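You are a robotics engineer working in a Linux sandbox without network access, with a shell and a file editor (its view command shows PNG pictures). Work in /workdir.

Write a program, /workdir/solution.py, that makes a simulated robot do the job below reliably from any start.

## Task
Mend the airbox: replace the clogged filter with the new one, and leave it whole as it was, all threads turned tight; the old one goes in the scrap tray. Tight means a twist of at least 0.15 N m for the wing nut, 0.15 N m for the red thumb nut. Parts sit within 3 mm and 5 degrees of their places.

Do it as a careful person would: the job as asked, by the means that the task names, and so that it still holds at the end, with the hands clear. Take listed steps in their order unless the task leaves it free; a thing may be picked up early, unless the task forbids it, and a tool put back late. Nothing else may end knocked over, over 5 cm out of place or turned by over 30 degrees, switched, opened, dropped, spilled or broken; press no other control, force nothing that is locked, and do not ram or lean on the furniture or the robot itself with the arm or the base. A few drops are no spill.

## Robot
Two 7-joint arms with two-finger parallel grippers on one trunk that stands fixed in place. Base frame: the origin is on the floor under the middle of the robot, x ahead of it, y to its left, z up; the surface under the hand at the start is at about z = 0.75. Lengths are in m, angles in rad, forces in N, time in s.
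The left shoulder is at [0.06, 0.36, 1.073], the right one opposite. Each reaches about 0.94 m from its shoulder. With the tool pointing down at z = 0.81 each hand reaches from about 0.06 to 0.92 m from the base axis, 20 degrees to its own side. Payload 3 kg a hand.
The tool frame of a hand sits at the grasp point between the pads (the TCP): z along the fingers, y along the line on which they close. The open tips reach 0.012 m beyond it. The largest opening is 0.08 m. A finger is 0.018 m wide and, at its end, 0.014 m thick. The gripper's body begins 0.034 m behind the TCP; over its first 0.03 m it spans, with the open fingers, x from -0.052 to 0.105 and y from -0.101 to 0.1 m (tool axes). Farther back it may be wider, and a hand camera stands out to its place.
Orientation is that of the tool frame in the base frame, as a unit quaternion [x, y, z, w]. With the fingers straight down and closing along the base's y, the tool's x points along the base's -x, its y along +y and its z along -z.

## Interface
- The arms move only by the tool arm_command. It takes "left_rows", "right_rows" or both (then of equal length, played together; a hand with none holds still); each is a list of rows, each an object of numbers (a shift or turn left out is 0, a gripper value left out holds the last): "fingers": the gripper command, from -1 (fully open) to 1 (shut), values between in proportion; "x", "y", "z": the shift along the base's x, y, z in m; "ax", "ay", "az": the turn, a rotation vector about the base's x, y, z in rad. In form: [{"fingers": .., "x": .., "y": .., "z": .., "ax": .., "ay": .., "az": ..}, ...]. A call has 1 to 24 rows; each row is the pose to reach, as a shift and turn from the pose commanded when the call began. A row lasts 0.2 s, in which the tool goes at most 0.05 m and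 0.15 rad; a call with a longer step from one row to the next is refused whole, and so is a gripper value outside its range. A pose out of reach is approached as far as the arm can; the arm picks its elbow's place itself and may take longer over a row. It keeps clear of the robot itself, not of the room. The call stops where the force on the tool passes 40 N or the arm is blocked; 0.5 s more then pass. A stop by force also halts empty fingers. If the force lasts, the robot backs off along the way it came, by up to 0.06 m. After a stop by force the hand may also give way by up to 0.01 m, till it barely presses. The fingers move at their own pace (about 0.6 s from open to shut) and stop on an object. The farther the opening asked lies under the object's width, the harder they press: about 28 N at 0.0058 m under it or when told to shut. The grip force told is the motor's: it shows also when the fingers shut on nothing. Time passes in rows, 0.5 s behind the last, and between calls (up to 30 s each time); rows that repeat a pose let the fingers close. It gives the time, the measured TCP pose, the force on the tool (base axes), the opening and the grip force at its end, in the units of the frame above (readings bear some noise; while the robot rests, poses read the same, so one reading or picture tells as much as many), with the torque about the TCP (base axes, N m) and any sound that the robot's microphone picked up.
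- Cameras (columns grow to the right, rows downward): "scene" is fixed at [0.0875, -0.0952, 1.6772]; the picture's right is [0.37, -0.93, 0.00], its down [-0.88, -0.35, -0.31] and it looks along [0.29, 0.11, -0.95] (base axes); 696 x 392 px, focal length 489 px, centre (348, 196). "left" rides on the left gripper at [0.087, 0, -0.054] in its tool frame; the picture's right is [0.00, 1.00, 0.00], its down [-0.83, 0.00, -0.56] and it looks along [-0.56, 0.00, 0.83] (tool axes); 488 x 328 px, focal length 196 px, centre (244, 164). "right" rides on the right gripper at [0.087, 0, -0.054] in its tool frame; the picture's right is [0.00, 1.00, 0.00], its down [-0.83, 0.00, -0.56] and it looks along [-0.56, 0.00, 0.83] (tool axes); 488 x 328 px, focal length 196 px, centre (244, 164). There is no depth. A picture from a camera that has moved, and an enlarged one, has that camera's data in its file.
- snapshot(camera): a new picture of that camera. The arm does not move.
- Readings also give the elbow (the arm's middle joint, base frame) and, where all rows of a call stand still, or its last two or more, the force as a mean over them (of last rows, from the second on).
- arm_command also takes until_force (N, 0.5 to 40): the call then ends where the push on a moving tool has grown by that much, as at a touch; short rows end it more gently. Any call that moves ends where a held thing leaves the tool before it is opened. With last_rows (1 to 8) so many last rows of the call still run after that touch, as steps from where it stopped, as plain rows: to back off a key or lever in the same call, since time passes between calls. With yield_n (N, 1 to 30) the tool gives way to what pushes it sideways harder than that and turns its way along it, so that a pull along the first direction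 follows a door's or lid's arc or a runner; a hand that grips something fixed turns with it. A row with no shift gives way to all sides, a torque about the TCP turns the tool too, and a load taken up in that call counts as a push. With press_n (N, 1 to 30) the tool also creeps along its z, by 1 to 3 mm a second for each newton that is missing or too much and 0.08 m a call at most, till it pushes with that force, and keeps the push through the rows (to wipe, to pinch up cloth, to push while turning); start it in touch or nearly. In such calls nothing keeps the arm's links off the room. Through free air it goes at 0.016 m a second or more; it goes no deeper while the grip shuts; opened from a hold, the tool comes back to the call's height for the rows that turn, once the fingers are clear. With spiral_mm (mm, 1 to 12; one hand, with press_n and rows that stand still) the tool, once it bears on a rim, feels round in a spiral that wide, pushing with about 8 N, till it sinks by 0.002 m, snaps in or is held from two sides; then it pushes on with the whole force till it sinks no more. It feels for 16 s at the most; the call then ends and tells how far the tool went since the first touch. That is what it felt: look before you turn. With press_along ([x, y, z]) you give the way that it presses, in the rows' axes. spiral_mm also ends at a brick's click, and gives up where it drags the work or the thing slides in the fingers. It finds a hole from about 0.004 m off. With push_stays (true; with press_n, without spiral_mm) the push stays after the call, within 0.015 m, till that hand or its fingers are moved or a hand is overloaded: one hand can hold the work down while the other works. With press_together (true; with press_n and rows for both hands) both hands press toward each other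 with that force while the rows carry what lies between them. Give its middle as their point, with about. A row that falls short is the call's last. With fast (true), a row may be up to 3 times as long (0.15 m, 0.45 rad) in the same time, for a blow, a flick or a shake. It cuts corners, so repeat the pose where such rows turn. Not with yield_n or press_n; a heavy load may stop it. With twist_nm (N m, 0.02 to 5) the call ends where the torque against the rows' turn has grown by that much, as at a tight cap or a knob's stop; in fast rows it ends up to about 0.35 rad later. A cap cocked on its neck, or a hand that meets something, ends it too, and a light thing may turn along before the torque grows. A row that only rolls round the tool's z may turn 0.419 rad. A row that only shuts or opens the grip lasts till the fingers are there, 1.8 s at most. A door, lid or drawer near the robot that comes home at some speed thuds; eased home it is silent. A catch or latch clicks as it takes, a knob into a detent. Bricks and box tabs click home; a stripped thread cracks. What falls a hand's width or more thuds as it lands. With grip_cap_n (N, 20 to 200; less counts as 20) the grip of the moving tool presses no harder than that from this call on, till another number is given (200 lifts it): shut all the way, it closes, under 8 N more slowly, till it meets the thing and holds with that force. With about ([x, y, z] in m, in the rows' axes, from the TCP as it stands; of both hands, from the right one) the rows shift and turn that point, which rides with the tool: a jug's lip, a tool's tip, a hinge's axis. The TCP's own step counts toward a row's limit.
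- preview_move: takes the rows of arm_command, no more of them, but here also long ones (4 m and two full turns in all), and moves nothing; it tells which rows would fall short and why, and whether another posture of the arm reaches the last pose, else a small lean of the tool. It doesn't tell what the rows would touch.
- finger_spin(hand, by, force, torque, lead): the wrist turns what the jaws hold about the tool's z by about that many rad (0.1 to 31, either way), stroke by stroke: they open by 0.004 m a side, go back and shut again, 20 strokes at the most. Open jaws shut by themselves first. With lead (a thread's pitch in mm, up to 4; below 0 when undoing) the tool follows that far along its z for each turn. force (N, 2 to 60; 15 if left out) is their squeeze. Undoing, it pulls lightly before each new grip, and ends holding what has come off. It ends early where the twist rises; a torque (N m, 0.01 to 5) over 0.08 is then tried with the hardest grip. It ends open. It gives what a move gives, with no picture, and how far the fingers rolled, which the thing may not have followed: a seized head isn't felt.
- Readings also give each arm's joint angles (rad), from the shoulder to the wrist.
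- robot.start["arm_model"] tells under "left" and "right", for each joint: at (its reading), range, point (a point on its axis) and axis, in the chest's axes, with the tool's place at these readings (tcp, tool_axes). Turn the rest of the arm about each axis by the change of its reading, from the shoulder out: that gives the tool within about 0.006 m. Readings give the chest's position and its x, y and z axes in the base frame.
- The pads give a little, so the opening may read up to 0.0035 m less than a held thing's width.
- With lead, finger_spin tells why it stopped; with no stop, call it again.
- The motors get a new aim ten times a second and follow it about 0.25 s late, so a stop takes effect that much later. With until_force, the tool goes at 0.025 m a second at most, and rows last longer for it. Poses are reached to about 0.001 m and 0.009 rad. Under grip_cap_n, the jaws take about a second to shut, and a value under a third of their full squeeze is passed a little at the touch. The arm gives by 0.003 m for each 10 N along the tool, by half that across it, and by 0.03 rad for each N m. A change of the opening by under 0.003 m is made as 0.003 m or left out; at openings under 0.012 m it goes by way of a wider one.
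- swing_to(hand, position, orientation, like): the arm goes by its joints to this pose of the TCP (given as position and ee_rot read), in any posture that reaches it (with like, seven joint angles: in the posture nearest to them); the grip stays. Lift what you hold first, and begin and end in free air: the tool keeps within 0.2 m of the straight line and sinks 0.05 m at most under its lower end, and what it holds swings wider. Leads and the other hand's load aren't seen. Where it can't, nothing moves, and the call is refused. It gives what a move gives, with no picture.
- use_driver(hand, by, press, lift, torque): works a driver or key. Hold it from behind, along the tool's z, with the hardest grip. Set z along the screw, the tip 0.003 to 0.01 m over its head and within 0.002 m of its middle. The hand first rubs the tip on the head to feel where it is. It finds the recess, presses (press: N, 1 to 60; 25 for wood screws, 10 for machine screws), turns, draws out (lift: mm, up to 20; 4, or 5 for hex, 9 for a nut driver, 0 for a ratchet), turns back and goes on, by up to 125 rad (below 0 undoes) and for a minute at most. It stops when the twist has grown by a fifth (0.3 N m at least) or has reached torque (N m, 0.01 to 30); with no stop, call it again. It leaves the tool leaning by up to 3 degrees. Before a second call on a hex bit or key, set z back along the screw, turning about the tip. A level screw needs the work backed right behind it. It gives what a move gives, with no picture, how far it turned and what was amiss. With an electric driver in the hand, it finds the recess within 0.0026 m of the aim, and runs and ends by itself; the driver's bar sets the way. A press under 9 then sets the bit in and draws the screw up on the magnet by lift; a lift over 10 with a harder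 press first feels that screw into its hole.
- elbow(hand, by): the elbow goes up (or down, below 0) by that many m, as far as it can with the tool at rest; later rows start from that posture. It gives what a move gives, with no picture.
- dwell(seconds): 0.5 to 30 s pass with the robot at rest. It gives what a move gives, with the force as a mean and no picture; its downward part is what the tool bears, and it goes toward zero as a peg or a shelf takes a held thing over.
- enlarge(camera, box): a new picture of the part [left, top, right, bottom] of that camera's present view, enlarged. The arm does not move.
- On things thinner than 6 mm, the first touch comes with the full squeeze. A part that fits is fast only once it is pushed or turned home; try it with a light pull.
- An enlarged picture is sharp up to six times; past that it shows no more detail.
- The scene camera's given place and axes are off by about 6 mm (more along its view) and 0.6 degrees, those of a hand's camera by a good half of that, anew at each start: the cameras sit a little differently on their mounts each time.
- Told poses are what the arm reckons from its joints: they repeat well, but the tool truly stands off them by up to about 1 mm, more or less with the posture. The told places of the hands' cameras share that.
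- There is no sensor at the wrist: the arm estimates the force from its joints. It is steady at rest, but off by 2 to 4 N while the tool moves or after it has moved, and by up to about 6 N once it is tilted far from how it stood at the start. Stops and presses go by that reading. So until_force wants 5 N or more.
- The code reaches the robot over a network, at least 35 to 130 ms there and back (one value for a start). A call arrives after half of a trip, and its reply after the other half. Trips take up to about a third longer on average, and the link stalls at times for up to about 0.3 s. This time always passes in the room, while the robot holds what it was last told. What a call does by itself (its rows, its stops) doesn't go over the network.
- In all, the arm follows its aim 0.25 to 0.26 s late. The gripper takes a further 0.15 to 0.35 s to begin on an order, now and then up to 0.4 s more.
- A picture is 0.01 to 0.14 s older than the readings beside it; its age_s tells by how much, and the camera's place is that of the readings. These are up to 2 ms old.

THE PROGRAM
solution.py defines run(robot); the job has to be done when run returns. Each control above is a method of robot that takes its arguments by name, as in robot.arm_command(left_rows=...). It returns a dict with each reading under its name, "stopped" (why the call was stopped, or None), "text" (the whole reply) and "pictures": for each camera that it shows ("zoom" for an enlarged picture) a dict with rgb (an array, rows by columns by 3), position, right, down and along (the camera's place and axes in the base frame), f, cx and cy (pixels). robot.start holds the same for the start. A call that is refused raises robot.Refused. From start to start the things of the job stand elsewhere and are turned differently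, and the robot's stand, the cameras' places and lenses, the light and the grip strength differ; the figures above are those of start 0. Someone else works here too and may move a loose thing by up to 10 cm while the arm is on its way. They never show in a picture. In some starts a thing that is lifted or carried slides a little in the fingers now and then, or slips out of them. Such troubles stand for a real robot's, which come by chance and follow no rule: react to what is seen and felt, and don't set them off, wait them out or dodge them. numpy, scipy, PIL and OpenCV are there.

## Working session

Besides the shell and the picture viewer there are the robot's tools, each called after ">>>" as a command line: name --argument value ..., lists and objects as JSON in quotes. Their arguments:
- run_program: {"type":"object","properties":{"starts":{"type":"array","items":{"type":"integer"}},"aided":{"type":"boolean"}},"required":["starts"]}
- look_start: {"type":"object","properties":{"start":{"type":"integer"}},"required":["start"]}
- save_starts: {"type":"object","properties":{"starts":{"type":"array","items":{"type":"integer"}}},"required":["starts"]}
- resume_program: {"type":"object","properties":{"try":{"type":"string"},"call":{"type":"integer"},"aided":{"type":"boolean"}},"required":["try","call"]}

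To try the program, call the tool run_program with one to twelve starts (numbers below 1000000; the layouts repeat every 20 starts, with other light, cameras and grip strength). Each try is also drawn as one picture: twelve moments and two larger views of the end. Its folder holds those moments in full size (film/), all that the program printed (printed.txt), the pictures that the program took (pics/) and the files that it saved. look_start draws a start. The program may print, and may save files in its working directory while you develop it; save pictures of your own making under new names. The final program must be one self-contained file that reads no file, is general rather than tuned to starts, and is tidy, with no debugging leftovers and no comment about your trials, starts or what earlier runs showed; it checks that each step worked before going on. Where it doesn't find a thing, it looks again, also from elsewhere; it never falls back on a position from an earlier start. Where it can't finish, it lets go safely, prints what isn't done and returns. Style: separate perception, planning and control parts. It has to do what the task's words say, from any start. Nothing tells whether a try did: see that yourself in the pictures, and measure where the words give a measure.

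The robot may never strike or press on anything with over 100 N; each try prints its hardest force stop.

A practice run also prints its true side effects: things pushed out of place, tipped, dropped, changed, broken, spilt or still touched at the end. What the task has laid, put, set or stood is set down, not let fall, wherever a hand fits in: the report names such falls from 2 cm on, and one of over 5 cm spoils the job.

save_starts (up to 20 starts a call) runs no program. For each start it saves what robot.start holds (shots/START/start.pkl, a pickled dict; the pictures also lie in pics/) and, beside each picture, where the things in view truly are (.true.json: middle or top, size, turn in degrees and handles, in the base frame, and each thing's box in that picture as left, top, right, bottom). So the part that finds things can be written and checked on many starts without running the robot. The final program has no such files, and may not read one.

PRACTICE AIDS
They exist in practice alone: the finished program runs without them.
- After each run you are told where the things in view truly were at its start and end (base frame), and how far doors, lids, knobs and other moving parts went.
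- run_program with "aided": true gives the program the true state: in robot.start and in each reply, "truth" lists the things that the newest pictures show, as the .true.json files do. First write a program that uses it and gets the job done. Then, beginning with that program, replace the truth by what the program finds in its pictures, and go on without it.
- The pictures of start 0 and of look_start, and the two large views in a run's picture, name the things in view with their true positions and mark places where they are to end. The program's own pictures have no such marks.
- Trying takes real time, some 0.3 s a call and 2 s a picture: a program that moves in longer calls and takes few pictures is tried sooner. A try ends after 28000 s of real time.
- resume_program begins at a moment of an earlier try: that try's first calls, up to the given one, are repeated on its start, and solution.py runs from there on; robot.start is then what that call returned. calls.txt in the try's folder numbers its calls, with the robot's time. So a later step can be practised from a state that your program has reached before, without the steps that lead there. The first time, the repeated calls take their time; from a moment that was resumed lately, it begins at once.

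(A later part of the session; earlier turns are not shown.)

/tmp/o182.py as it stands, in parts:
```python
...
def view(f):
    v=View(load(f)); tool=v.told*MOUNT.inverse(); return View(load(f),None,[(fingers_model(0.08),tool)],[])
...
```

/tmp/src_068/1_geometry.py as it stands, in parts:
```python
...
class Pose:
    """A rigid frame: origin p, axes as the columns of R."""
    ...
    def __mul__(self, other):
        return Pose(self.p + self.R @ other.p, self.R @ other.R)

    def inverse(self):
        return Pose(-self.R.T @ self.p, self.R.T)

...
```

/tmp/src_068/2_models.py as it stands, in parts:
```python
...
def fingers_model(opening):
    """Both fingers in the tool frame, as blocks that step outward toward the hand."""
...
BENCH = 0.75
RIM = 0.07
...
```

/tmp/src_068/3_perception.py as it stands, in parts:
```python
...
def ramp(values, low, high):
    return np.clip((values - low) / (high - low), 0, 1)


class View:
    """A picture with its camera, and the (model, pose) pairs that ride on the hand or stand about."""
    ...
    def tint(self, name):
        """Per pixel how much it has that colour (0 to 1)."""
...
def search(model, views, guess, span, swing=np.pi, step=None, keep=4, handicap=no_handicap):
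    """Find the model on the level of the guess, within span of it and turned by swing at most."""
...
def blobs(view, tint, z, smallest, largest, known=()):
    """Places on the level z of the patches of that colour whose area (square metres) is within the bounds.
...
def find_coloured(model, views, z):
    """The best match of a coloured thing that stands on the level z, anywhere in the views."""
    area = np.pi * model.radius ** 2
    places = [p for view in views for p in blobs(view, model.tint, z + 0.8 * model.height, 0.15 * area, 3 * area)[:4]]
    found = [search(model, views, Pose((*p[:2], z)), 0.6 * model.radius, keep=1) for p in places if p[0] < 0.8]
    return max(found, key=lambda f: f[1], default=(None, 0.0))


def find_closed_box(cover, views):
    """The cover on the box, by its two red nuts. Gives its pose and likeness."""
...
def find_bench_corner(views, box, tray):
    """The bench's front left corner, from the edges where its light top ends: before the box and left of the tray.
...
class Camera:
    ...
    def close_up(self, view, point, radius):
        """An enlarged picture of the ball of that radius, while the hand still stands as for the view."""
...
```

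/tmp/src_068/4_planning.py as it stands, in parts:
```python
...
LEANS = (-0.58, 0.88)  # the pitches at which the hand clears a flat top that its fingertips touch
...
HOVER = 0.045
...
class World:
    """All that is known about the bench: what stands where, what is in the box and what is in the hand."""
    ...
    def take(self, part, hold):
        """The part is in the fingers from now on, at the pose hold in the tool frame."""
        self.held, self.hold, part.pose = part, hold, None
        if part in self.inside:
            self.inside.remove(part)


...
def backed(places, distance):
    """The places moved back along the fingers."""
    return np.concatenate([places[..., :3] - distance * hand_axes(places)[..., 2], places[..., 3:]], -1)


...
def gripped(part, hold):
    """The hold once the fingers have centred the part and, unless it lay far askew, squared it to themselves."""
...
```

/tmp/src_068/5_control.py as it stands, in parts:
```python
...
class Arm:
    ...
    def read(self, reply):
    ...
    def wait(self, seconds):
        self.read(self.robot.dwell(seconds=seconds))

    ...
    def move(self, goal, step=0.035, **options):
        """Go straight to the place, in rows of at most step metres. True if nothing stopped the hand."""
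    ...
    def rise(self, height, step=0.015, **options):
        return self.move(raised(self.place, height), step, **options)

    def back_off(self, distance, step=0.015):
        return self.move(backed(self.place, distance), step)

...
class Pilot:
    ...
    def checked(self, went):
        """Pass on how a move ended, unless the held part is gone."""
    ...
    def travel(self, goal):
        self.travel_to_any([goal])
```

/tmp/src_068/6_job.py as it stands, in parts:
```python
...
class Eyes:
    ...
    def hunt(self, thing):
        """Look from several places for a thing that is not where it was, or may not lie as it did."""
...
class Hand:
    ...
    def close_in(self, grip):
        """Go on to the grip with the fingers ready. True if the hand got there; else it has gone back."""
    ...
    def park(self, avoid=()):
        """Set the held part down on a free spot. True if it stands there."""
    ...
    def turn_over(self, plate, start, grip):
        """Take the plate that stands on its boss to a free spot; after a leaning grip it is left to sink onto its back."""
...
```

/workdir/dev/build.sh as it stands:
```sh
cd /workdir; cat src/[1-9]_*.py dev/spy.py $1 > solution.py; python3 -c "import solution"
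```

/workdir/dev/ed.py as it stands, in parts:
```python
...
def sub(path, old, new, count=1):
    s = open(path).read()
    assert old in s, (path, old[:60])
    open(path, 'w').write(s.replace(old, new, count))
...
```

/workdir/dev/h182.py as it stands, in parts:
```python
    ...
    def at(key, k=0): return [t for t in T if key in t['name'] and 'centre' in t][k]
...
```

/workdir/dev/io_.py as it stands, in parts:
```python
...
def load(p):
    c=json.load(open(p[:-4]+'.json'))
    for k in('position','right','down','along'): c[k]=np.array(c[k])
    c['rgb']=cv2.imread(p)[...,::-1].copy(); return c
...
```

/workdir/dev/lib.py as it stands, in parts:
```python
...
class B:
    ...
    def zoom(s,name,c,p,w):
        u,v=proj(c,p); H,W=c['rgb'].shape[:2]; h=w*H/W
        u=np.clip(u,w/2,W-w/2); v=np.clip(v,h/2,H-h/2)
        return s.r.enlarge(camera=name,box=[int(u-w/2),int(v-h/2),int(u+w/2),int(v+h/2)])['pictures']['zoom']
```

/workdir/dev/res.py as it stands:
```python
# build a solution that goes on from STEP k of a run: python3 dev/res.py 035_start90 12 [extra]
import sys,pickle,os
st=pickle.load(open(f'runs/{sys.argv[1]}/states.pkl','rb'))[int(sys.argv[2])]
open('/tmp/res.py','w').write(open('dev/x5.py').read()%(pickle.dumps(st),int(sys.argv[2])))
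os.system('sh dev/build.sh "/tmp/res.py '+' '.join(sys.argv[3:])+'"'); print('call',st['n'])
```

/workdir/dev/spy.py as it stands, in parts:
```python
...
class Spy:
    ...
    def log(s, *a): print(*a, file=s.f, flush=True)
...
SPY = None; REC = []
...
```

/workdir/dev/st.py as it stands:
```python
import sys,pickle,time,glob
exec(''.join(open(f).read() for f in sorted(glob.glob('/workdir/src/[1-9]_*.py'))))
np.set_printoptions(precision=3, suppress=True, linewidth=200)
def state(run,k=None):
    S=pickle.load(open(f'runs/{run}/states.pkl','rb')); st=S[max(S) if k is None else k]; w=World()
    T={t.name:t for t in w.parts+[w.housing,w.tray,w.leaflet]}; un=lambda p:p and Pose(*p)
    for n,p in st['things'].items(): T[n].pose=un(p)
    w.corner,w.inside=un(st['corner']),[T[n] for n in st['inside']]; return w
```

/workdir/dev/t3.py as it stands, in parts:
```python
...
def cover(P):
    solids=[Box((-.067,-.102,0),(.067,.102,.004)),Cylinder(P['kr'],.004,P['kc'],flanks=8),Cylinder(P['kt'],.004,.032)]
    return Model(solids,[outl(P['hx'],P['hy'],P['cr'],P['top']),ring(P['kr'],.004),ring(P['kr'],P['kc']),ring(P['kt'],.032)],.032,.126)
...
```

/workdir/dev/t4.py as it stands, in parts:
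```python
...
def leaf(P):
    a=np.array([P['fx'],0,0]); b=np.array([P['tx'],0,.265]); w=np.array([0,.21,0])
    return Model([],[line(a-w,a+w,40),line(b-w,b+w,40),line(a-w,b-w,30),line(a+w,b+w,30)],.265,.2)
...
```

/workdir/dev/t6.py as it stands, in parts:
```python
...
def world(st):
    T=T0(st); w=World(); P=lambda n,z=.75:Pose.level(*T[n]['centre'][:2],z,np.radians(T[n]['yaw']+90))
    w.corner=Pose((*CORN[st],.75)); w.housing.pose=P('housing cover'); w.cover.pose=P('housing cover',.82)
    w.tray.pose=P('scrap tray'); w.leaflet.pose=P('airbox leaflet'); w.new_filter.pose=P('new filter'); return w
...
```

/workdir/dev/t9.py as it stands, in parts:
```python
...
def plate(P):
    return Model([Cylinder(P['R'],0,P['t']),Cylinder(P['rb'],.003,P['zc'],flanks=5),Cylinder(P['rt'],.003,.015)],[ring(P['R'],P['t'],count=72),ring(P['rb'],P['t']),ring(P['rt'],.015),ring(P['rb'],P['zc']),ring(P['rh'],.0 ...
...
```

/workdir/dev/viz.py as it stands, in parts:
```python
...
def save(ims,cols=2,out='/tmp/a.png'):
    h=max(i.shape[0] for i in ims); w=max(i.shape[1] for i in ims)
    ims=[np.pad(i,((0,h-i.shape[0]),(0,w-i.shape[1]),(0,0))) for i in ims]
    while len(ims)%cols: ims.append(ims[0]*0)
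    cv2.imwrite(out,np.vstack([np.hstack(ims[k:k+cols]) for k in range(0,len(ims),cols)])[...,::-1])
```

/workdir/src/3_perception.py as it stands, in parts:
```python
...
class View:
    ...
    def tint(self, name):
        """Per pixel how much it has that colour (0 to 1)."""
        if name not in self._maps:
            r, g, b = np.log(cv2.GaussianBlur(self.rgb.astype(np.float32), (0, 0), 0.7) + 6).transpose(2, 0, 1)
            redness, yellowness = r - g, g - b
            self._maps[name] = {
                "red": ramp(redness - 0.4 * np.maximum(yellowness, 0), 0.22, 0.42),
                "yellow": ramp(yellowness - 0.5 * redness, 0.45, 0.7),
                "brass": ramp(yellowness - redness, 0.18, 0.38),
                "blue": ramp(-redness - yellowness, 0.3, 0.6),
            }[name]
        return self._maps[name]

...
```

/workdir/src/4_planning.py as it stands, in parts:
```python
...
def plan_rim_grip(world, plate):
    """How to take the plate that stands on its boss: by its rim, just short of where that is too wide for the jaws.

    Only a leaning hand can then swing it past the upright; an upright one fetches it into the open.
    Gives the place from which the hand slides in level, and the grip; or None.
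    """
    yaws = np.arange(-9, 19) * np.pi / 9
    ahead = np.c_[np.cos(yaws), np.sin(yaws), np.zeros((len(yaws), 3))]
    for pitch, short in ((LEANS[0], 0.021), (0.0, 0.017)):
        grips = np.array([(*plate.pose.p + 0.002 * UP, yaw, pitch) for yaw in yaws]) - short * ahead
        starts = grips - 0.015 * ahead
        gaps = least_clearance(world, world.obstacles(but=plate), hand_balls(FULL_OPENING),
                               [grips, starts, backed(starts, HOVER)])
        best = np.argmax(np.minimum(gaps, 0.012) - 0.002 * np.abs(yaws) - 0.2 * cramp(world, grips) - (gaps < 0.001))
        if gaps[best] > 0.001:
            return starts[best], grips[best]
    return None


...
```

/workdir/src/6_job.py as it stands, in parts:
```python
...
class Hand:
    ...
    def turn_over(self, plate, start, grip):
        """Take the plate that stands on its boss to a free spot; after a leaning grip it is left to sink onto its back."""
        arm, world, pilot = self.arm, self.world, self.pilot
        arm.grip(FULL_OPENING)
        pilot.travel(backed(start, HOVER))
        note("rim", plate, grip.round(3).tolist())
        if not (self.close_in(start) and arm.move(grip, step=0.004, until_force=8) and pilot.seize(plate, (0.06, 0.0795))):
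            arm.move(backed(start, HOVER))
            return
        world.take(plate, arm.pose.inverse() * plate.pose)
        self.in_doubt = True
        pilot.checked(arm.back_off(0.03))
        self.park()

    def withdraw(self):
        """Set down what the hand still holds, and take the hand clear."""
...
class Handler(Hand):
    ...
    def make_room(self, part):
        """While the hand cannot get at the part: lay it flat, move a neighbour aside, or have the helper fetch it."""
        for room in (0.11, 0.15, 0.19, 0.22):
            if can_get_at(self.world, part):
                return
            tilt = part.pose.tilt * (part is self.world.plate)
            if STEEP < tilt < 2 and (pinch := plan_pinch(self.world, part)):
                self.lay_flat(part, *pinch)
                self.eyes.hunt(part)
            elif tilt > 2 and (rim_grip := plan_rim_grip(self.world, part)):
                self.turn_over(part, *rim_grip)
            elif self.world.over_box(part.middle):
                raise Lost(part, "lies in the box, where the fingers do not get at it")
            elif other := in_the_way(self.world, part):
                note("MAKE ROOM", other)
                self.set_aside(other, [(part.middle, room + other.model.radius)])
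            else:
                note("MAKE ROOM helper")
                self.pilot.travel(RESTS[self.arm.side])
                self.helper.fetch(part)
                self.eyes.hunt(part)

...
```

```bash
cd /workdir && cat > /tmp/b1.py <<'E'
    def truth():
        SPY.snapshot(camera='right'); t = [t for t in SPY.truth if 'plate' in t['name']]
        SPY.log('T', t and (t[0]['centre'], t[0]['tilt'], t[0].get('size'))); return t and t[0]
    c = np.array(at('plate')['centre']); pilot = h.pilot
    arm.grip(0.08)
    for pitch, short, ask, yaw in ((0.0, 0.012, 0.075, 1.05), (-0.58, 0.015, 0.075, 1.05)):
        SPY.log('VARIANT', pitch, short, ask)
        ahead = np.r_[np.cos(yaw), np.sin(yaw), 0, 0, 0]
        grip = np.r_[c[:2], 0.766, yaw, pitch] - short * ahead; start = grip - 0.022 * ahead
        pilot.travel(backed(start, HOVER)); h.close_in(start); truth()
        arm.move(grip, step=0.002); t = truth(); v = h.eyes.view(); job.camera.close_up(v, arm.pose.p, 0.035)
        arm.grip(ask); t = truth(); v = h.eyes.view(); job.camera.close_up(v, arm.pose.p, 0.035)
        arm.rise(0.03, 0.005); t = truth(); arm.wait(2); t = truth()
        arm.rise(-0.03, 0.005); arm.grip(0.08); arm.move(start, step=0.003); arm.back_off(HOVER); t = truth()
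        c = np.array(t['centre'])
E
python3 dev/h182.py /tmp/b1.py
```

```text
(no output)
```

>>> resume_program --try "069_start182" --call 371 --aided true

```text
start 182: the program ran to its end; ended at 657 s after 29 calls; force stops 0; side effects: none; picture: runs/072_start182/film.png
truly, at the start (base frame, m): air filter housing middle [0.469, -0.102, 0.795], turned -83.0 degrees; new filter middle [0.507, -0.424, 0.779], turned -100.0 degrees; housing cover middle [0.455, -0.103, 0.836], turned -83.0 degrees; red thumb nut middle [0.446, -0.024, 0.833], turned -83.0 degrees; red thumb nut middle [0.464, -0.183, 0.833], turned -83.0 degrees; scrap tray top [0.423, 0.146, 0.754], turned -64.0 degrees; scrap tray middle [0.423, 0.146, 0.765], turned -64.0 degrees; airbox leaflet middle [0.746, -0.084, 0.883], turned -83.0 degrees
truly, at the end (base frame, m): 
Traceback (most recent call last):
  File "solution.py", line 2788, in run
    try: _run(SPY)
         ~~~~^^^^^
  File "solution.py", line 2822, in _run
    c = np.array(t['centre'])
                 ~^^^^^^^^^^
TypeError: list indices must be integers or slices, not str

cpu 0
```

```bash
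cd /workdir && d=$(ls -d runs/*_start182 | tail -1); echo $d; cut -c1-130 $d/log.txt | sed -n '3,$p' | grep -v "'hand'"; python3 - $d <<'E'
import glob, sys, numpy as np
from PIL import Image
fs=sorted(glob.glob(sys.argv[1]+'/pics/*zoom.png'),key=lambda f:int(f.split('/')[-1].split('_')[0]))[-4:]
ims=[np.array(Image.open(f).convert('RGB').resize((732,492))) for f in fs]
Image.fromarray(np.vstack([np.hstack(ims[i:i+2]) for i in range(0,4,2)])).save('/tmp/a.png')
E
```

```text
runs/072_start182
  c3 t630 n1  p[0.4201, -0.2004, 1.1004] y0.00 F[-0.9, 1.1, -1.1] Mz0.37 w0.08 g0.2 q-0.3,0.0  
VARIANT 0.0 0.012 0.075
  c4 t631 n3  p[0.4584, -0.2258, 1.1002] y0.26 F[-2.4, 2.1, 0.2] Mz0.2 w0.08 g0.2 q-0.3,-0.0  
  c5 t632 n3  p[0.4961, -0.2509, 1.1004] y0.53 F[-1.1, 0.1, 0.7] Mz0.09 w0.08 g0.0 q-0.2,-0.1  
  c6 t633 n3  p[0.5337, -0.2763, 1.0999] y0.79 F[-1.5, 2.4, -0.6] Mz0.2 w0.08 g0.1 q-0.2,-0.1  
  c7 t634 n3  p[0.5713, -0.302, 1.1001] y1.05 F[-1.2, 0.7, -1.5] Mz0.23 w0.08 g0.0 q-0.1,-0.2  
  c8 t637 n10  p[0.5711, -0.302, 0.8278] y1.05 F[-0.6, 1.7, 1.3] Mz0.18 w0.08 g0.0 q0.3,-0.1  
  c9 t638 n4 {'until_force': 10} p[0.5715, -0.3014, 0.8109] y1.05 F[-0.2, 0.5, 0.5] Mz0.27 w0.08 g0.0 q0.4,-0.1  
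  c10 t640 n5 {'until_force': 8} p[0.5712, -0.3017, 0.7884] y1.05 F[-1.6, 1.3, -0.3] Mz0.19 w0.08 g0.1 q0.4,-0.1  
  c11 t642 n6 {'until_force': 8} p[0.5707, -0.3017, 0.7658] y1.05 F[-0.4, 0.0, 0.9] Mz0.28 w0.08 g0.1 q0.5,-0.1  
T ([0.588, -0.272, 0.757], 180, [0.08, 0.08, 0.015])
  c13 t644 n11  p[0.5818, -0.2827, 0.7657] y1.05 F[-1.6, 0.9, 0.5] Mz0.07 w0.08 g0.1 q0.5,-0.1  
T ([0.588, -0.272, 0.757], 180, [0.08, 0.08, 0.015])
  c17 t646 n1  p[0.5817, -0.2828, 0.7658] y1.05 F[-1.6, 1.0, 0.5] Mz0.06 w0.0774 g17.1 q0.5,-0.1  
T ([0.588, -0.272, 0.758], 180, [0.08, 0.08, 0.015])
  c21 t648 n7  p[0.5816, -0.2826, 0.7958] y1.05 F[-1.6, 1.1, -0.6] Mz0.03 w0.0774 g17.6 q0.5,-0.1  
T ([0.587, -0.272, 0.788], 180, [0.08, 0.08, 0.015])
  c23 t650 n0 {'seconds': 2} p[0.5817, -0.2826, 0.7958] y1.05 F[-1.7, 1.0, -0.6] Mz0.03 w0.0774 g17.3 q0.5,-0.1  
T ([0.588, -0.272, 0.788], 180, [0.08, 0.08, 0.015])
  c25 t652 n7  p[0.5823, -0.2828, 0.7658] y1.05 F[-0.8, 0.0, 0.1] Mz0.41 w0.0774 g17.5 q0.5,-0.1  
  c26 t654 n1  p[0.5824, -0.2828, 0.766] y1.05 F[-0.9, 0.0, 0.8] Mz0.4 w0.08 g0.0 q0.5,-0.1  
  c27 t656 n8  p[0.5712, -0.302, 0.7665] y1.05 F[0.1, 0.2, -1.0] Mz0.18 w0.08 g0.0 q0.5,-0.1  
  c28 t657 n4  p[0.5712, -0.3016, 0.8107] y1.05 F[-0.5, 1.5, -2.8] Mz0.09 w0.08 g0.0 q0.4,-0.1  
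T []
Traceback (most recent call last):
  File "solution.py", line 2788, in run
    try: _run(SPY)
         ~~~~^^^^^
  File "solution.py", line 2822, in _run
    c = np.array(t['centre'])
                 ~^^^^^^^^^^
TypeError: list indices must be integers or slices, not str
Traceback (most recent call last):
  File "<stdin>", line 5, in <module>
ValueError: all the input array dimensions except for the concatenation axis must match exactly, but along dimension 1, the array at index 0 has size 1464 and the array at index 1 has size 732
```

View /tmp/a.png

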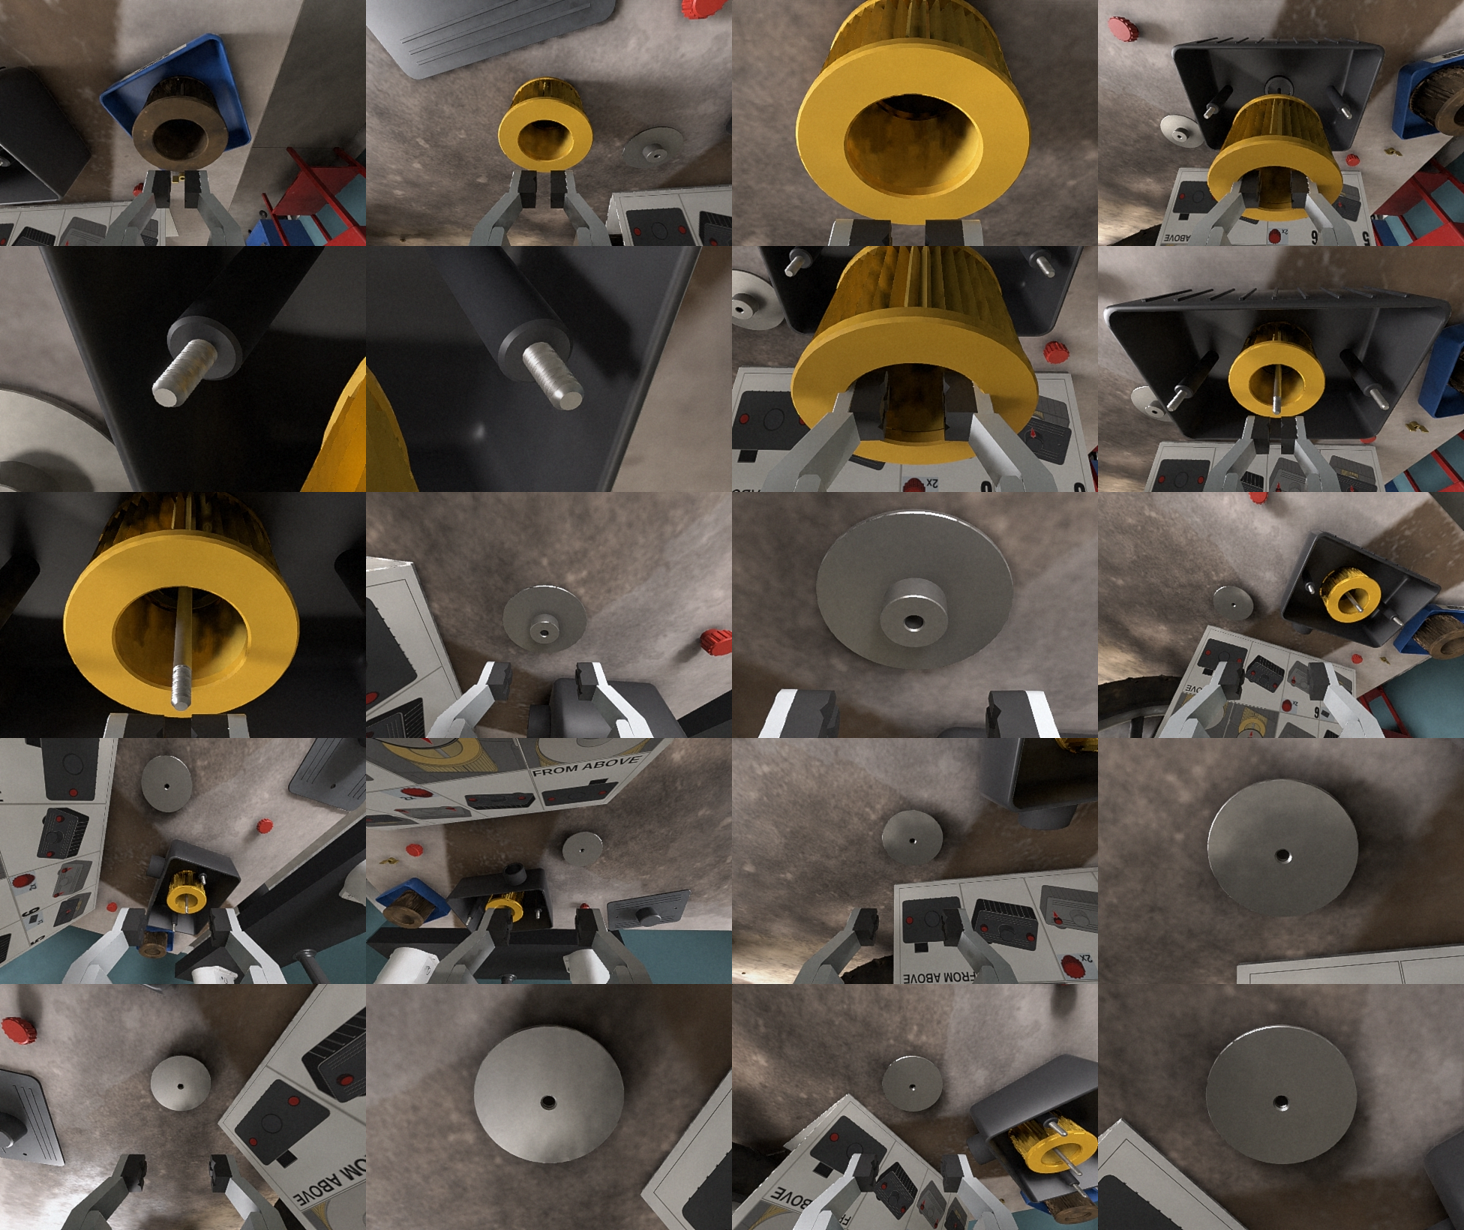

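```bash
cd /workdir && cat > /tmp/b1.py <<'E'
    last = [at('plate')]
    def truth(tag=''):
        SPY.snapshot(camera='right'); t = [t for t in SPY.truth if 'plate' in t['name']]
        SPY.log('T', tag, t and (t[0]['centre'], t[0]['tilt']), arm.opening, arm.squeeze); last[:] = t or last; return last[0]
    c = np.array(at('plate')['centre']); pilot = h.pilot
    arm.grip(0.08)
    for pitch, short, ask, yaw in ((-0.58, 0.014, 0.075, 1.05), (-0.58, 0.008, 0.074, 1.05), (0.0, 0.004, 0.0, 1.05), (-0.58, 0.002, 0.0, 1.05)):
        SPY.log('VARIANT', pitch, short, ask, c)
        ahead = np.r_[np.cos(yaw), np.sin(yaw), 0, 0, 0]
        grip = np.r_[c[:2], 0.766, yaw, pitch] - short * ahead; start = grip - (0.036 - short) * ahead
        pilot.travel(backed(start, HOVER)); h.close_in(start)
        arm.move(grip, step=0.002); t = truth('in'); v = h.eyes.view(); job.camera.close_up(v, arm.pose.p, 0.035)
        arm.grip(ask); t = truth('shut')
        arm.rise(0.03, 0.005); arm.wait(2); t = truth('up')
        arm.rise(-0.03, 0.005); t = truth('down'); arm.grip(0.08); arm.move(start, step=0.003); arm.back_off(HOVER); t = truth('off')
        c = np.array(t['centre'])
E
python3 dev/h182.py /tmp/b1.py
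```

```text
(no output)
```

>>> resume_program --try "069_start182" --call 371 --aided true

```text
start 182: the program ran to its end; ended at 743 s after 99 calls; force stops 0; side effects: none; picture: runs/073_start182/film.png
truly, at the start (base frame, m): air filter housing middle [0.469, -0.102, 0.795], turned -83.0 degrees; new filter middle [0.507, -0.424, 0.779], turned -100.0 degrees; housing cover middle [0.455, -0.103, 0.836], turned -83.0 degrees; red thumb nut middle [0.446, -0.024, 0.833], turned -83.0 degrees; red thumb nut middle [0.464, -0.183, 0.833], turned -83.0 degrees; scrap tray top [0.423, 0.146, 0.754], turned -64.0 degrees; scrap tray middle [0.423, 0.146, 0.765], turned -64.0 degrees; airbox leaflet middle [0.746, -0.084, 0.883], turned -83.0 degrees
truly, at the end (base frame, m): air filter housing middle [0.465, -0.101, 0.795], turned -81.0 degrees; new filter middle [0.452, -0.103, 0.783], turned -75.0 degrees; filter end plate middle [0.588, -0.271, 0.757], turned 81.0 degrees; wing nut middle [0.552, 0.146, 0.758], turned -90.0 degrees; red thumb nut middle [0.584, 0.072, 0.759], turned 139.0 degrees; clogged filter middle [0.422, 0.145, 0.783], turned -90.0 degrees; scrap tray top [0.423, 0.146, 0.754], turned -64.0 degrees; airbox leaflet middle [0.746, -0.084, 0.883], turned -83.0 degrees
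cpu 0
```

```bash
cd /workdir && d=$(ls -d runs/*_start182 | tail -1); echo $d; cut -c1-130 $d/log.txt | grep "^T\|^VAR\|STOP"; python3 - $d <<'E'
import glob, sys, numpy as np
from PIL import Image
fs=sorted(glob.glob(sys.argv[1]+'/pics/*zoom.png'),key=lambda f:int(f.split('/')[-1].split('_')[0]))[-4:]
fs=(fs*4)[:4]
ims=[np.array(Image.open(f).convert('RGB').resize((600,403))) for f in fs]
Image.fromarray(np.vstack([np.hstack(ims[i:i+2]) for i in range(0,4,2)])).save('/tmp/b.png')
E
```

```text
runs/073_start182
VARIANT -0.58 0.014 0.075 [ 0.59 -0.27  0.76]
T in [] 0.08 0.1
T shut ([0.588, -0.272, 0.758], 180) 0.0777 17.3
T up ([0.588, -0.272, 0.787], 180) 0.0777 17.9
T down ([0.588, -0.272, 0.758], 180) 0.0777 17.5
T off [] 0.08 0.2
VARIANT -0.58 0.008 0.074 [ 0.59 -0.27  0.76]
T in [] 0.08 0.0
T shut ([0.588, -0.272, 0.758], 180) 0.0785 26.9
T up ([0.588, -0.273, 0.787], 180) 0.0785 26.8
T down ([0.588, -0.272, 0.758], 180) 0.0785 26.5
T off [] 0.08 0.0
VARIANT 0.0 0.004 0.0 [ 0.59 -0.27  0.76]
T in ([0.588, -0.272, 0.757], 180) 0.08 0.0
T shut ([0.588, -0.272, 0.758], 180) 0.0783 44.9
T up ([0.587, -0.272, 0.787], 180) 0.0783 44.7
T down ([0.588, -0.271, 0.758], 180) 0.0777 41.9
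T off ([0.588, -0.271, 0.757], 180) 0.08 0.0
VARIANT -0.58 0.002 0.0 [ 0.59 -0.27  0.76]
T in ([0.588, -0.271, 0.757], 180) 0.08 0.0
T shut ([0.588, -0.271, 0.758], 180) 0.0781 45.0
T up ([0.588, -0.271, 0.788], 180) 0.0781 44.8
T down ([0.588, -0.271, 0.758], 180) 0.0781 44.9
T off ([0.588, -0.271, 0.757], 180) 0.08 0.1
```

```bash
cd /workdir && cat dev/ed.py && python3 - <<'E'
import sys; sys.path.insert(0,'dev')
from ed import *
sub(P,'''    """How to take the plate that stands on its boss: by its rim, just short of where that is too wide for the jaws.
''','''    """How to take the plate that stands on its boss: by its rim, which only just goes between the jaws.
''')
sub(P,"for pitch, short in ((LEANS[0], 0.021), (0.0, 0.017)):","for pitch, short in ((LEANS[0], 0.012), (0.0, 0.008)):")
sub(P,"starts = grips - 0.015 * ahead","starts = grips - 0.024 * ahead")
sub(J,'''        """Take the plate that stands on its boss to a free spot; after a leaning grip it is left to sink onto its back."""''',
'''        """Take the plate that stands on its boss to a free spot; after a leaning grip it is left to sink onto its back.

        False if it was not gripped.
        """''')
sub(J,'''            arm.move(backed(start, HOVER))
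            return
        world.take(plate, arm.pose.inverse() * plate.pose)''','''            arm.move(backed(start, HOVER))
            return False
        world.take(plate, arm.pose.inverse() * plate.pose)''')
sub(J,'''        pilot.checked(arm.back_off(0.03))
        self.park()
''','''        pilot.checked(arm.back_off(0.03))
        self.park()
        return True
''')
sub(J,'''                self.turn_over(part, *rim_grip)
''','''                if not self.turn_over(part, *rim_grip):
                    self.eyes.hunt(part)
''')
E
python3 dev/h182.py
```

```text
import os; os.chdir('/workdir')
G,M,V,P,C,J=['src/'+f for f in ('1_geometry.py','2_models.py','3_perception.py','4_planning.py','5_control.py','6_job.py')]
def sub(path, old, new, count=1):
    s = open(path).read()
    assert old in s, (path, old[:60])
    open(path, 'w').write(s.replace(old, new, count))
def block(path, start, end, new):
    s = open(path).read(); a = s.index(start); b = s.index(end, a + 1)
    open(path, 'w').write(s[:a] + new + s[b:])
```

>>> resume_program --try "069_start182" --call 371 --aided true

```text
start 182: the program ran to its end; ended at 793 s after 98 calls; force stops 0; side effects: none; picture: runs/074_start182/film.png
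truly, at the start (base frame, m): air filter housing middle [0.469, -0.102, 0.795], turned -83.0 degrees; new filter middle [0.507, -0.424, 0.779], turned -100.0 degrees; housing cover middle [0.455, -0.103, 0.836], turned -83.0 degrees; red thumb nut middle [0.446, -0.024, 0.833], turned -83.0 degrees; red thumb nut middle [0.464, -0.183, 0.833], turned -83.0 degrees; scrap tray top [0.423, 0.146, 0.754], turned -64.0 degrees; scrap tray middle [0.423, 0.146, 0.765], turned -64.0 degrees; airbox leaflet middle [0.746, -0.084, 0.883], turned -83.0 degrees
truly, at the end (base frame, m): air filter housing middle [0.465, -0.101, 0.795], turned -81.0 degrees; new filter middle [0.451, -0.103, 0.783], turned -75.0 degrees; filter end plate middle [0.45, -0.102, 0.819], turned -120.0 degrees; housing cover middle [0.375, -0.484, 0.766], turned -75.0 degrees; wing nut middle [0.552, 0.146, 0.758], turned -90.0 degrees; red thumb nut middle [0.403, -0.303, 0.759], turned -128.0 degrees; red thumb nut middle [0.584, 0.072, 0.759], turned 139.0 degrees; clogged filter middle [0.422, 0.145, 0.783], turned -90.0 degrees; scrap tray top [0.423, 0.146, 0.754], turned -64.0 degrees
Looking for the end plate.
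The airbox is mended.
cpu 89
```

```bash
cd /workdir && d=$(ls -d runs/*_start182 | tail -1); echo $d; cut -c1-200 $d/log.txt | sed -n '/^rim/,$p' | grep -v "'hand'" | head -90
```

```text
runs/074_start182
rim c28 end plate [0.582, -0.282, 0.766, 1.047, -0.58]
  c29 t689 n1  p[0.5579, -0.3244, 0.8043] y1.05 F[-2.0, 0.1, 1.7] Mz0.22 w0.08 g0.1 q0.4,0.4  
  c30 t690 n5 {'until_force': 8} p[0.5641, -0.3133, 0.7846] y1.05 F[-2.1, 0.1, -0.6] Mz0.17 w0.08 g0.1 q0.5,0.4  
  c31 t692 n6 {'until_force': 8} p[0.57, -0.3031, 0.7666] y1.05 F[-3.6, 0.5, -0.6] Mz0.01 w0.08 g0.1 q0.6,0.4  
  c32 t694 n7 {'until_force': 8} p[0.5822, -0.2824, 0.7666] y1.05 F[-3.5, 0.8, -0.1] Mz-0.01 w0.08 g0.0 q0.6,0.4  
  c33 t695 n1  p[0.5819, -0.2825, 0.7665] y1.05 F[-3.4, 1.0, -0.2] Mz-0.01 w0.0779 g44.5 q0.6,0.4  
  c34 t696 n2  p[0.5732, -0.2966, 0.7915] y1.05 F[-2.0, 2.4, -1.7] Mz-0.08 w0.0777 g44.4 q0.5,0.4  
  c35 t698 n2  p[0.5736, -0.2963, 0.844] y1.05 F[-1.3, 1.8, -1.6] Mz0.05 w0.0777 g44.7 q0.3,0.4  
  c37 t700 n3  p[0.56, -0.3251, 0.8444] y1.05 F[-1.0, 1.0, -0.4] Mz0.22 w0.0777 g44.7 q0.3,0.2  
  c38 t701 n3  p[0.5466, -0.354, 0.8447] y1.04 F[-0.7, 2.1, -1.0] Mz0.21 w0.0777 g44.8 q0.2,-0.1  
  c39 t702 n3  p[0.5335, -0.3835, 0.8442] y1.04 F[-1.6, 1.0, -0.5] Mz0.18 w0.0777 g44.5 q0.3,-0.3  
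  c40 t703 n3  p[0.5204, -0.4123, 0.845] y1.04 F[-0.1, 1.3, -1.9] Mz0.21 w0.0777 g44.6 q0.4,-0.3  
  c41 t704 n3  p[0.507, -0.4408, 0.8443] y1.05 F[-1.6, 0.4, -1.7] Mz0.23 w0.0777 g44.8 q0.5,-0.4  
  c43 t706 n3  p[0.4941, -0.469, 0.8454] y1.04 F[0.1, -1.1, -3.8] Mz-0.16 w0.0777 g44.4 q0.6,-0.4  
hold c46 end plate at[0.4909, -0.4729, 0.8323] yaw-116.4 err[ 0.17 -0.05 -1.55] tyaw-88.0 tilt73 0.6635 p[-10.21   0.33   8.21] r[-167.53  -22.53   51.15]
  c47 t709 n1  p[0.4939, -0.4695, 0.8352] y1.05 F[1.0, -0.4, -1.5] Mz0.04 w0.0777 g44.5 q0.6,-0.2  
  c48 t711 n7 {'until_force': 7} p[0.4937, -0.47, 0.8047] y1.05 F[-0.3, -0.4, -1.0] Mz0.18 w0.0777 g44.6 q0.7,-0.2  
  c49 t713 n7 {'until_force': 6} p[0.4937, -0.4702, 0.7989] y1.05 F[0.5, 0.2, -2.2] Mz0.17 w0.0777 g44.1 q0.7,-0.2 STOP row 7 : force on tool changed by as much as was asked; comma 
down c49 end plate -0.0016 [0.494, -0.47, 0.799, 1.047, 1.28] 1.2716
  c50 t714 n1  p[0.4938, -0.4702, 0.7989] y1.05 F[0.6, 0.3, -1.7] Mz0.15 w0.08 g0.0 q0.7,-0.2  
  c51 t715 n4  p[0.4936, -0.4697, 0.8441] y1.05 F[1.0, 1.2, -0.3] Mz0.04 w0.08 g0.0 q0.6,-0.2  
  c52 t716 n2  p[0.494, -0.4695, 0.8779] y1.05 F[0.7, -0.7, -1.3] Mz-0.14 w0.08 g0.1 q0.5,-0.2  
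  c53 t718 n3  p[0.486, -0.4646, 0.8781] y0.85 F[-0.7, 0.5, -0.1] Mz0.18 w0.08 g0.1 q0.5,-0.2  
  c54 t719 n3  p[0.4772, -0.4594, 0.8777] y0.65 F[0.9, 0.7, -0.8] Mz0.29 w0.08 g0.1 q0.4,-0.2  
  c55 t720 n3  p[0.468, -0.454, 0.8775] y0.46 F[0.8, -0.8, -0.3] Mz0.25 w0.08 g0.1 q0.3,-0.2  
  c56 t721 n3  p[0.4598, -0.4492, 0.8779] y0.26 F[-0.6, 1.2, 0.1] Mz0.2 w0.08 g0.1 q0.3,-0.2  
  c57 t722 n3  p[0.4671, -0.4551, 0.8779] y0.06 F[-2.1, -0.6, -0.2] Mz0.12 w0.08 g0.1 q0.2,-0.2  
  c58 t723 n3  p[0.4748, -0.4618, 0.8778] y-0.13 F[0.9, 1.3, -1.3] Mz0.25 w0.08 g0.0 q0.1,-0.2  
  c59 t724 n3  p[0.4833, -0.4679, 0.8779] y-0.33 F[-0.8, 1.2, -1.1] Mz0.02 w0.08 g0.1 q0.1,-0.3  
  c60 t726 n3  p[0.491, -0.4737, 0.878] y-0.53 F[-0.4, -0.5, -1.0] Mz0.09 w0.08 g0.1 q0.1,-0.3  
  c63 t727 n4  p[0.4297, -0.4737, 0.8778] y0.00 F[0.7, 0.4, -0.8] Mz0.09 w0.08 g0.0 q-0.1,-0.3  
  c66 t730 n8  p[0.4601, -0.4204, 0.8777] y-1.05 F[-0.5, 0.2, 0.3] Mz0.21 w0.08 g0.0 q-0.0,-0.2  
examined c68 end plate at[0.4923, -0.4671, 0.7498] yaw129.5 err[ 0.31 -0.13  0.28] tyaw-45.0 tilt0 0.0008 [0.491, -0.4743, 0.7575] 0.7725
  c69 t760 n1  p[0.46, -0.4204, 0.8777] y-1.05 F[-0.2, 0.3, 0.0] Mz0.18 w0.0439 g0.1 q-0.0,-0.2  
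  c70 t762 n8  p[0.4927, -0.4666, 0.8774] y-0.09 F[-2.0, 2.1, -1.6] Mz0.24 w0.0439 g0.1 q0.1,-0.2  
  c71 t763 n2  p[0.4915, -0.4664, 0.8285] y-0.09 F[-0.3, 0.1, -1.0] Mz0.19 w0.0439 g0.0 q0.2,-0.2  
  c72 t764 n4 {'until_force': 10} p[0.4922, -0.4664, 0.8122] y-0.09 F[-0.8, 1.7, -0.2] Mz0.17 w0.0439 g0.1 q0.3,-0.1  
sight c74 end plate at[0.4918, -0.4669, 0.75] yaw-50.5 err[-0.21  0.12  0.5 ] tyaw-45.0 tilt0 0.6873
grip c74 end plate [0.492, -0.467, 0.767, -0.095, 0.0]
  c75 t766 n5 {'until_force': 8} p[0.4917, -0.4659, 0.7888] y-0.09 F[-0.3, 2.8, 0.7] Mz0.25 w0.0439 g0.0 q0.3,-0.1  
  c76 t768 n6 {'until_force': 8} p[0.4919, -0.4674, 0.7669] y-0.09 F[0.0, 3.2, 0.1] Mz0.24 w0.0439 g0.1 q0.4,-0.1  
  c77 t769 n1  p[0.4921, -0.4675, 0.7669] y-0.09 F[0.1, 3.0, 0.0] Mz0.22 w0.025 g44.9 q0.4,-0.1  
  c78 t770 n3  p[0.4917, -0.467, 0.7926] y-0.09 F[-0.2, 2.2, -1.2] Mz-0.12 w0.025 g44.8 q0.3,-0.1  
  c79 t771 n3  p[0.4914, -0.4672, 0.8818] y-0.09 F[-1.7, 1.6, -1.7] Mz0.17 w0.025 g45.1 q0.0,-0.2  
  c80 t773 n7  p[0.4712, -0.2847, 0.8817] y0.03 F[-1.1, -1.0, -0.5] Mz0.22 w0.025 g45.1 q-0.0,0.0  
  c81 t775 n7  p[0.4504, -0.1025, 0.8819] y0.16 F[0.0, -0.1, -1.2] Mz0.17 w0.025 g45.4 q0.1,0.2  
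sight c84 housing at[0.4505, -0.103, 0.75] yaw9.6 err[-0.73  0.35  0.  ] tyaw9.0 tilt0 0.5956
hold c85 end plate at[0.4499, -0.1024, 0.8652] yaw9.1 err[-0.04 -0.37  0.72] tyaw-30.0 tilt0 0.7343 p[ 0.46  0.22 16.68] r[ 0.    0.23 -0.  ]
  c86 t778 n1  p[0.4503, -0.1025, 0.8748] y0.17 F[-1.0, 0.2, -0.1] Mz0.28 w0.025 g44.9 q0.1,0.2  
  c87 t779 n1 {'until_force': 8} p[0.4504, -0.1026, 0.8654] y0.17 F[-0.7, 0.2, 0.3] Mz0.34 w0.025 g45.7 q0.1,0.2  
  c88 t780 n1 {'until_force': 8} p[0.4513, -0.1033, 0.8608] y0.17 F[-0.6, -0.4, -0.5] Mz0.34 w0.025 g44.7 q0.2,0.2  
  c89 t782 n6 {'until_force': 6} p[0.4506, -0.1029, 0.852] y0.17 F[-0.8, 1.7, -0.6] Mz0.4 w0.025 g44.4 q0.2,0.2  
  c90 t783 n4 {'until_force': 7} p[0.4505, -0.1026, 0.8325] y0.17 F[0.1, 1.5, 1.0] Mz0.29 w0.025 g45.2 q0.2,0.2  
  c91 t785 n7 {'until_force': 6} p[0.4505, -0.1025, 0.8288] y0.17 F[0.1, 0.2, 2.8] Mz0.28 w0.025 g44.4 q0.3,0.2 STOP row 6 : force on tool changed by as much as was asked; comma 
fit c91 end plate 0.0000 [-0.46  0.62]
  c92 t786 n1  p[0.4505, -0.1024, 0.8287] y0.17 F[0.0, 0.5, 2.4] Mz0.29 w0.0439 g0.1 q0.3,0.2  
  c93 t787 n4  p[0.4506, -0.1031, 0.8741] y0.17 F[1.3, 0.2, 0.6] Mz0.1 w0.0439 g0.1 q0.1,0.2  
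sight c95 end plate at[0.4505, -0.1022, 0.812] yaw9.5 err[ 0.46 -0.15  0.5 ] tyaw-30.0 tilt0 0.7120
  c96 t790 n7  p[0.4508, -0.1029, 1.0578] y0.17 F[1.3, 3.9, -2.5] Mz0.14 w0.0439 g0.1 q-0.2,0.2  
  c97 t792 n7  p[0.4506, -0.103, 1.2398] y0.17 F[-2.7, -0.3, -0.1] Mz0.19 w0.0439 g0.0 q-0.3,0.2  
  c98 t793 n7  p[0.4503, -0.3001, 1.2397] y0.00 F[-1.4, 1.1, 0.1] Mz0.19 w0.0439 g0.0 q-0.5,-0.0  
```

```bash
cd /workdir; python3 - <<'E'
import sys; sys.path.insert(0,'dev')
from ed import *
sub(V,'''            redness, yellowness = r - g, g - b
            self._maps[name] = {
                "red": ramp(redness - 0.4 * np.maximum(yellowness, 0), 0.22, 0.42),''','''            redness, yellowness = r - g, g - b
            washed_out = ramp(r, np.log(245), np.log(258))  # where the red channel is full, red looks paler than it is
            self._maps[name] = {
                "red": ramp(redness * (1 + washed_out) - 0.4 * np.maximum(yellowness, 0), 0.22, 0.42),''')
E
cat > /tmp/s181.py <<'E'
import sys, json, glob
exec(open('/workdir/dev/st.py').read())
from PIL import Image
MOUNT=Pose((0.0866,0,-0.0536),np.array([[0,1,0],[-0.8259,0,-0.5638],[-0.5638,0,0.8259]]).T)
def pic(f):
    d=json.load(open(f.replace('.png','.json'))); d['rgb']=np.array(Image.open(f).convert('RGB')); return d
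fs=sorted(glob.glob('runs/069_start181/pics/*_right.png'))[1:]
w=World()
def view(f):
    v=View(pic(f)); return View(pic(f),None,[(fingers_model(0.08),v.told*MOUNT.inverse())],[])
vs=[view(f) for f in fs]
for v in vs[:7]: print(np.round(blobs(v,'red',BENCH+RIM+0.018,0.0002,0.0012)[:8],3).tolist(), find_closed_box(w.cover.model,[v])[1])
for views in (vs[:2],vs[2:7]):
    box,sc=find_closed_box(w.cover.model,views); print(box.p,sc)
    tray,ts=find_coloured(w.tray.model,views,BENCH); f,fs_=find_coloured(w.new_filter.model,views,BENCH)
    corner,cs=find_bench_corner(views,box,tray); leaf,ls=search(w.leaflet.model,views,Pose(np.r_[box.p[:2],BENCH]+(0.28,0,0)),0.18,0.35)
    print('tray',tray.p,ts,'filter',f.p,fs_,'corner',corner.p,corner.yaw,cs,'leaf',leaf.p,leaf.yaw,ls)
v=vs[0]
Image.fromarray(np.vstack([np.hstack([v.tint(n) for n in ns]) for ns in (('red','yellow'),('brass','blue'))]).__mul__(255).astype(np.uint8)).save('/tmp/a.png')
E
python3 /tmp/s181.py; grep -h "^surroundings" runs/06[78]*/log.txt | head -5; python3 -c "
import pickle,glob
for d in glob.glob('runs/*start*1/states.pkl'):
    s=int(d.split('start')[1].split('/')[0])
    if s%20==1:
        S=pickle.load(open(d,'rb')); print(d,S[max(S)]['corner'][0]); break
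"; ls dev
```

```text
[[0.354, -0.14, 0.838], [0.39, 0.009, 0.838]] 0.6136502101054672
[[0.644, 0.066, 0.838], [0.857, 0.616, 0.838]] 0.0
[[0.392, 0.013, 0.838], [0.353, -0.143, 0.838], [0.581, 0.281, 0.838]] 0.7974805268474763
[[0.644, 0.066, 0.838], [0.356, -0.14, 0.838]] 0.0
[[0.392, 0.01, 0.838], [0.355, -0.147, 0.838], [0.643, 0.076, 0.838]] 0.6025574632113352
[[0.641, 0.057, 0.838]] 0.0
[[0.392, 0.014, 0.838], [0.353, -0.142, 0.838], [0.638, 0.084, 0.838]] 0.7124354734496656
[ 0.376 -0.064  0.82 ] 0.6136502101054672
tray [0.406 0.192 0.75 ] 0.658942050987779 filter [ 0.38  -0.295  0.75 ] 0.43840331467343063 corner [0.182 0.3   0.75 ] -0.0 0.14549972116947174 leaf [0.651 0.046 0.75 ] 0.07252401144925612 0.4847876893431563
[ 0.375 -0.065  0.82 ] 0.7974805268474763
tray [0.406 0.191 0.75 ] 0.7247386163995051 filter [ 0.375 -0.29   0.75 ] 0.5681336602662802 corner [0.181 0.297 0.75 ] -0.0 0.2440222203731537 leaf [0.649 0.043 0.75 ] 0.06425818100807956 0.4595983028994632
surroundings c28 0.8680 0.9192 0.7202 0.6778
surroundings c28 0.8393 0.8914 0.6671 0.6415
surroundings c28 0.8636 0.8836 0.4809 0.6954
surroundings c28 0.8309 0.9152 0.6937 0.5328
surroundings c28 0.6892 0.9139 0.7649 0.6803
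runs/049_start101/states.pkl [0.23028532936423413, 0.29843879714215654, 0.75]
build.sh
bundle.py
clues.py
drop.py
e.py
ed.py
exam.py
final.py
flip.py
fuzz.py
grips.py
h182.py
hunts.py
inner.py
io_.py
lg.sh
lib.py
models0.py
mont.py
o182.pkl
ortho.py
parks.py
percept.py
rec.py
res.py
res2.py
right.py
sc.py
sheet.py
show.py
spy.py
st.py
sum.py
t1.py
t10.py
t11.py
t12.py
t13.py
t14.py
t15.py
t16.py
t17.py
t18.py
t19.py
t2.py
t20.py
t21.py
t22.py
t23.py
t24.py
t25.py
t26.py
t27.py
t28.py
t29.py
t3.py
t30.py
t31.py
t32.py
t33.py
t34.py
t4.py
t5.py
t6.py
t7.py
t8.py
t9.py
tilts.py
trials.py
tw.py
viz.py
x1.py
x2.py
x3.py
x4.py
x5.py
x6.py
x7.py
x_moved.py
x_right.py
```

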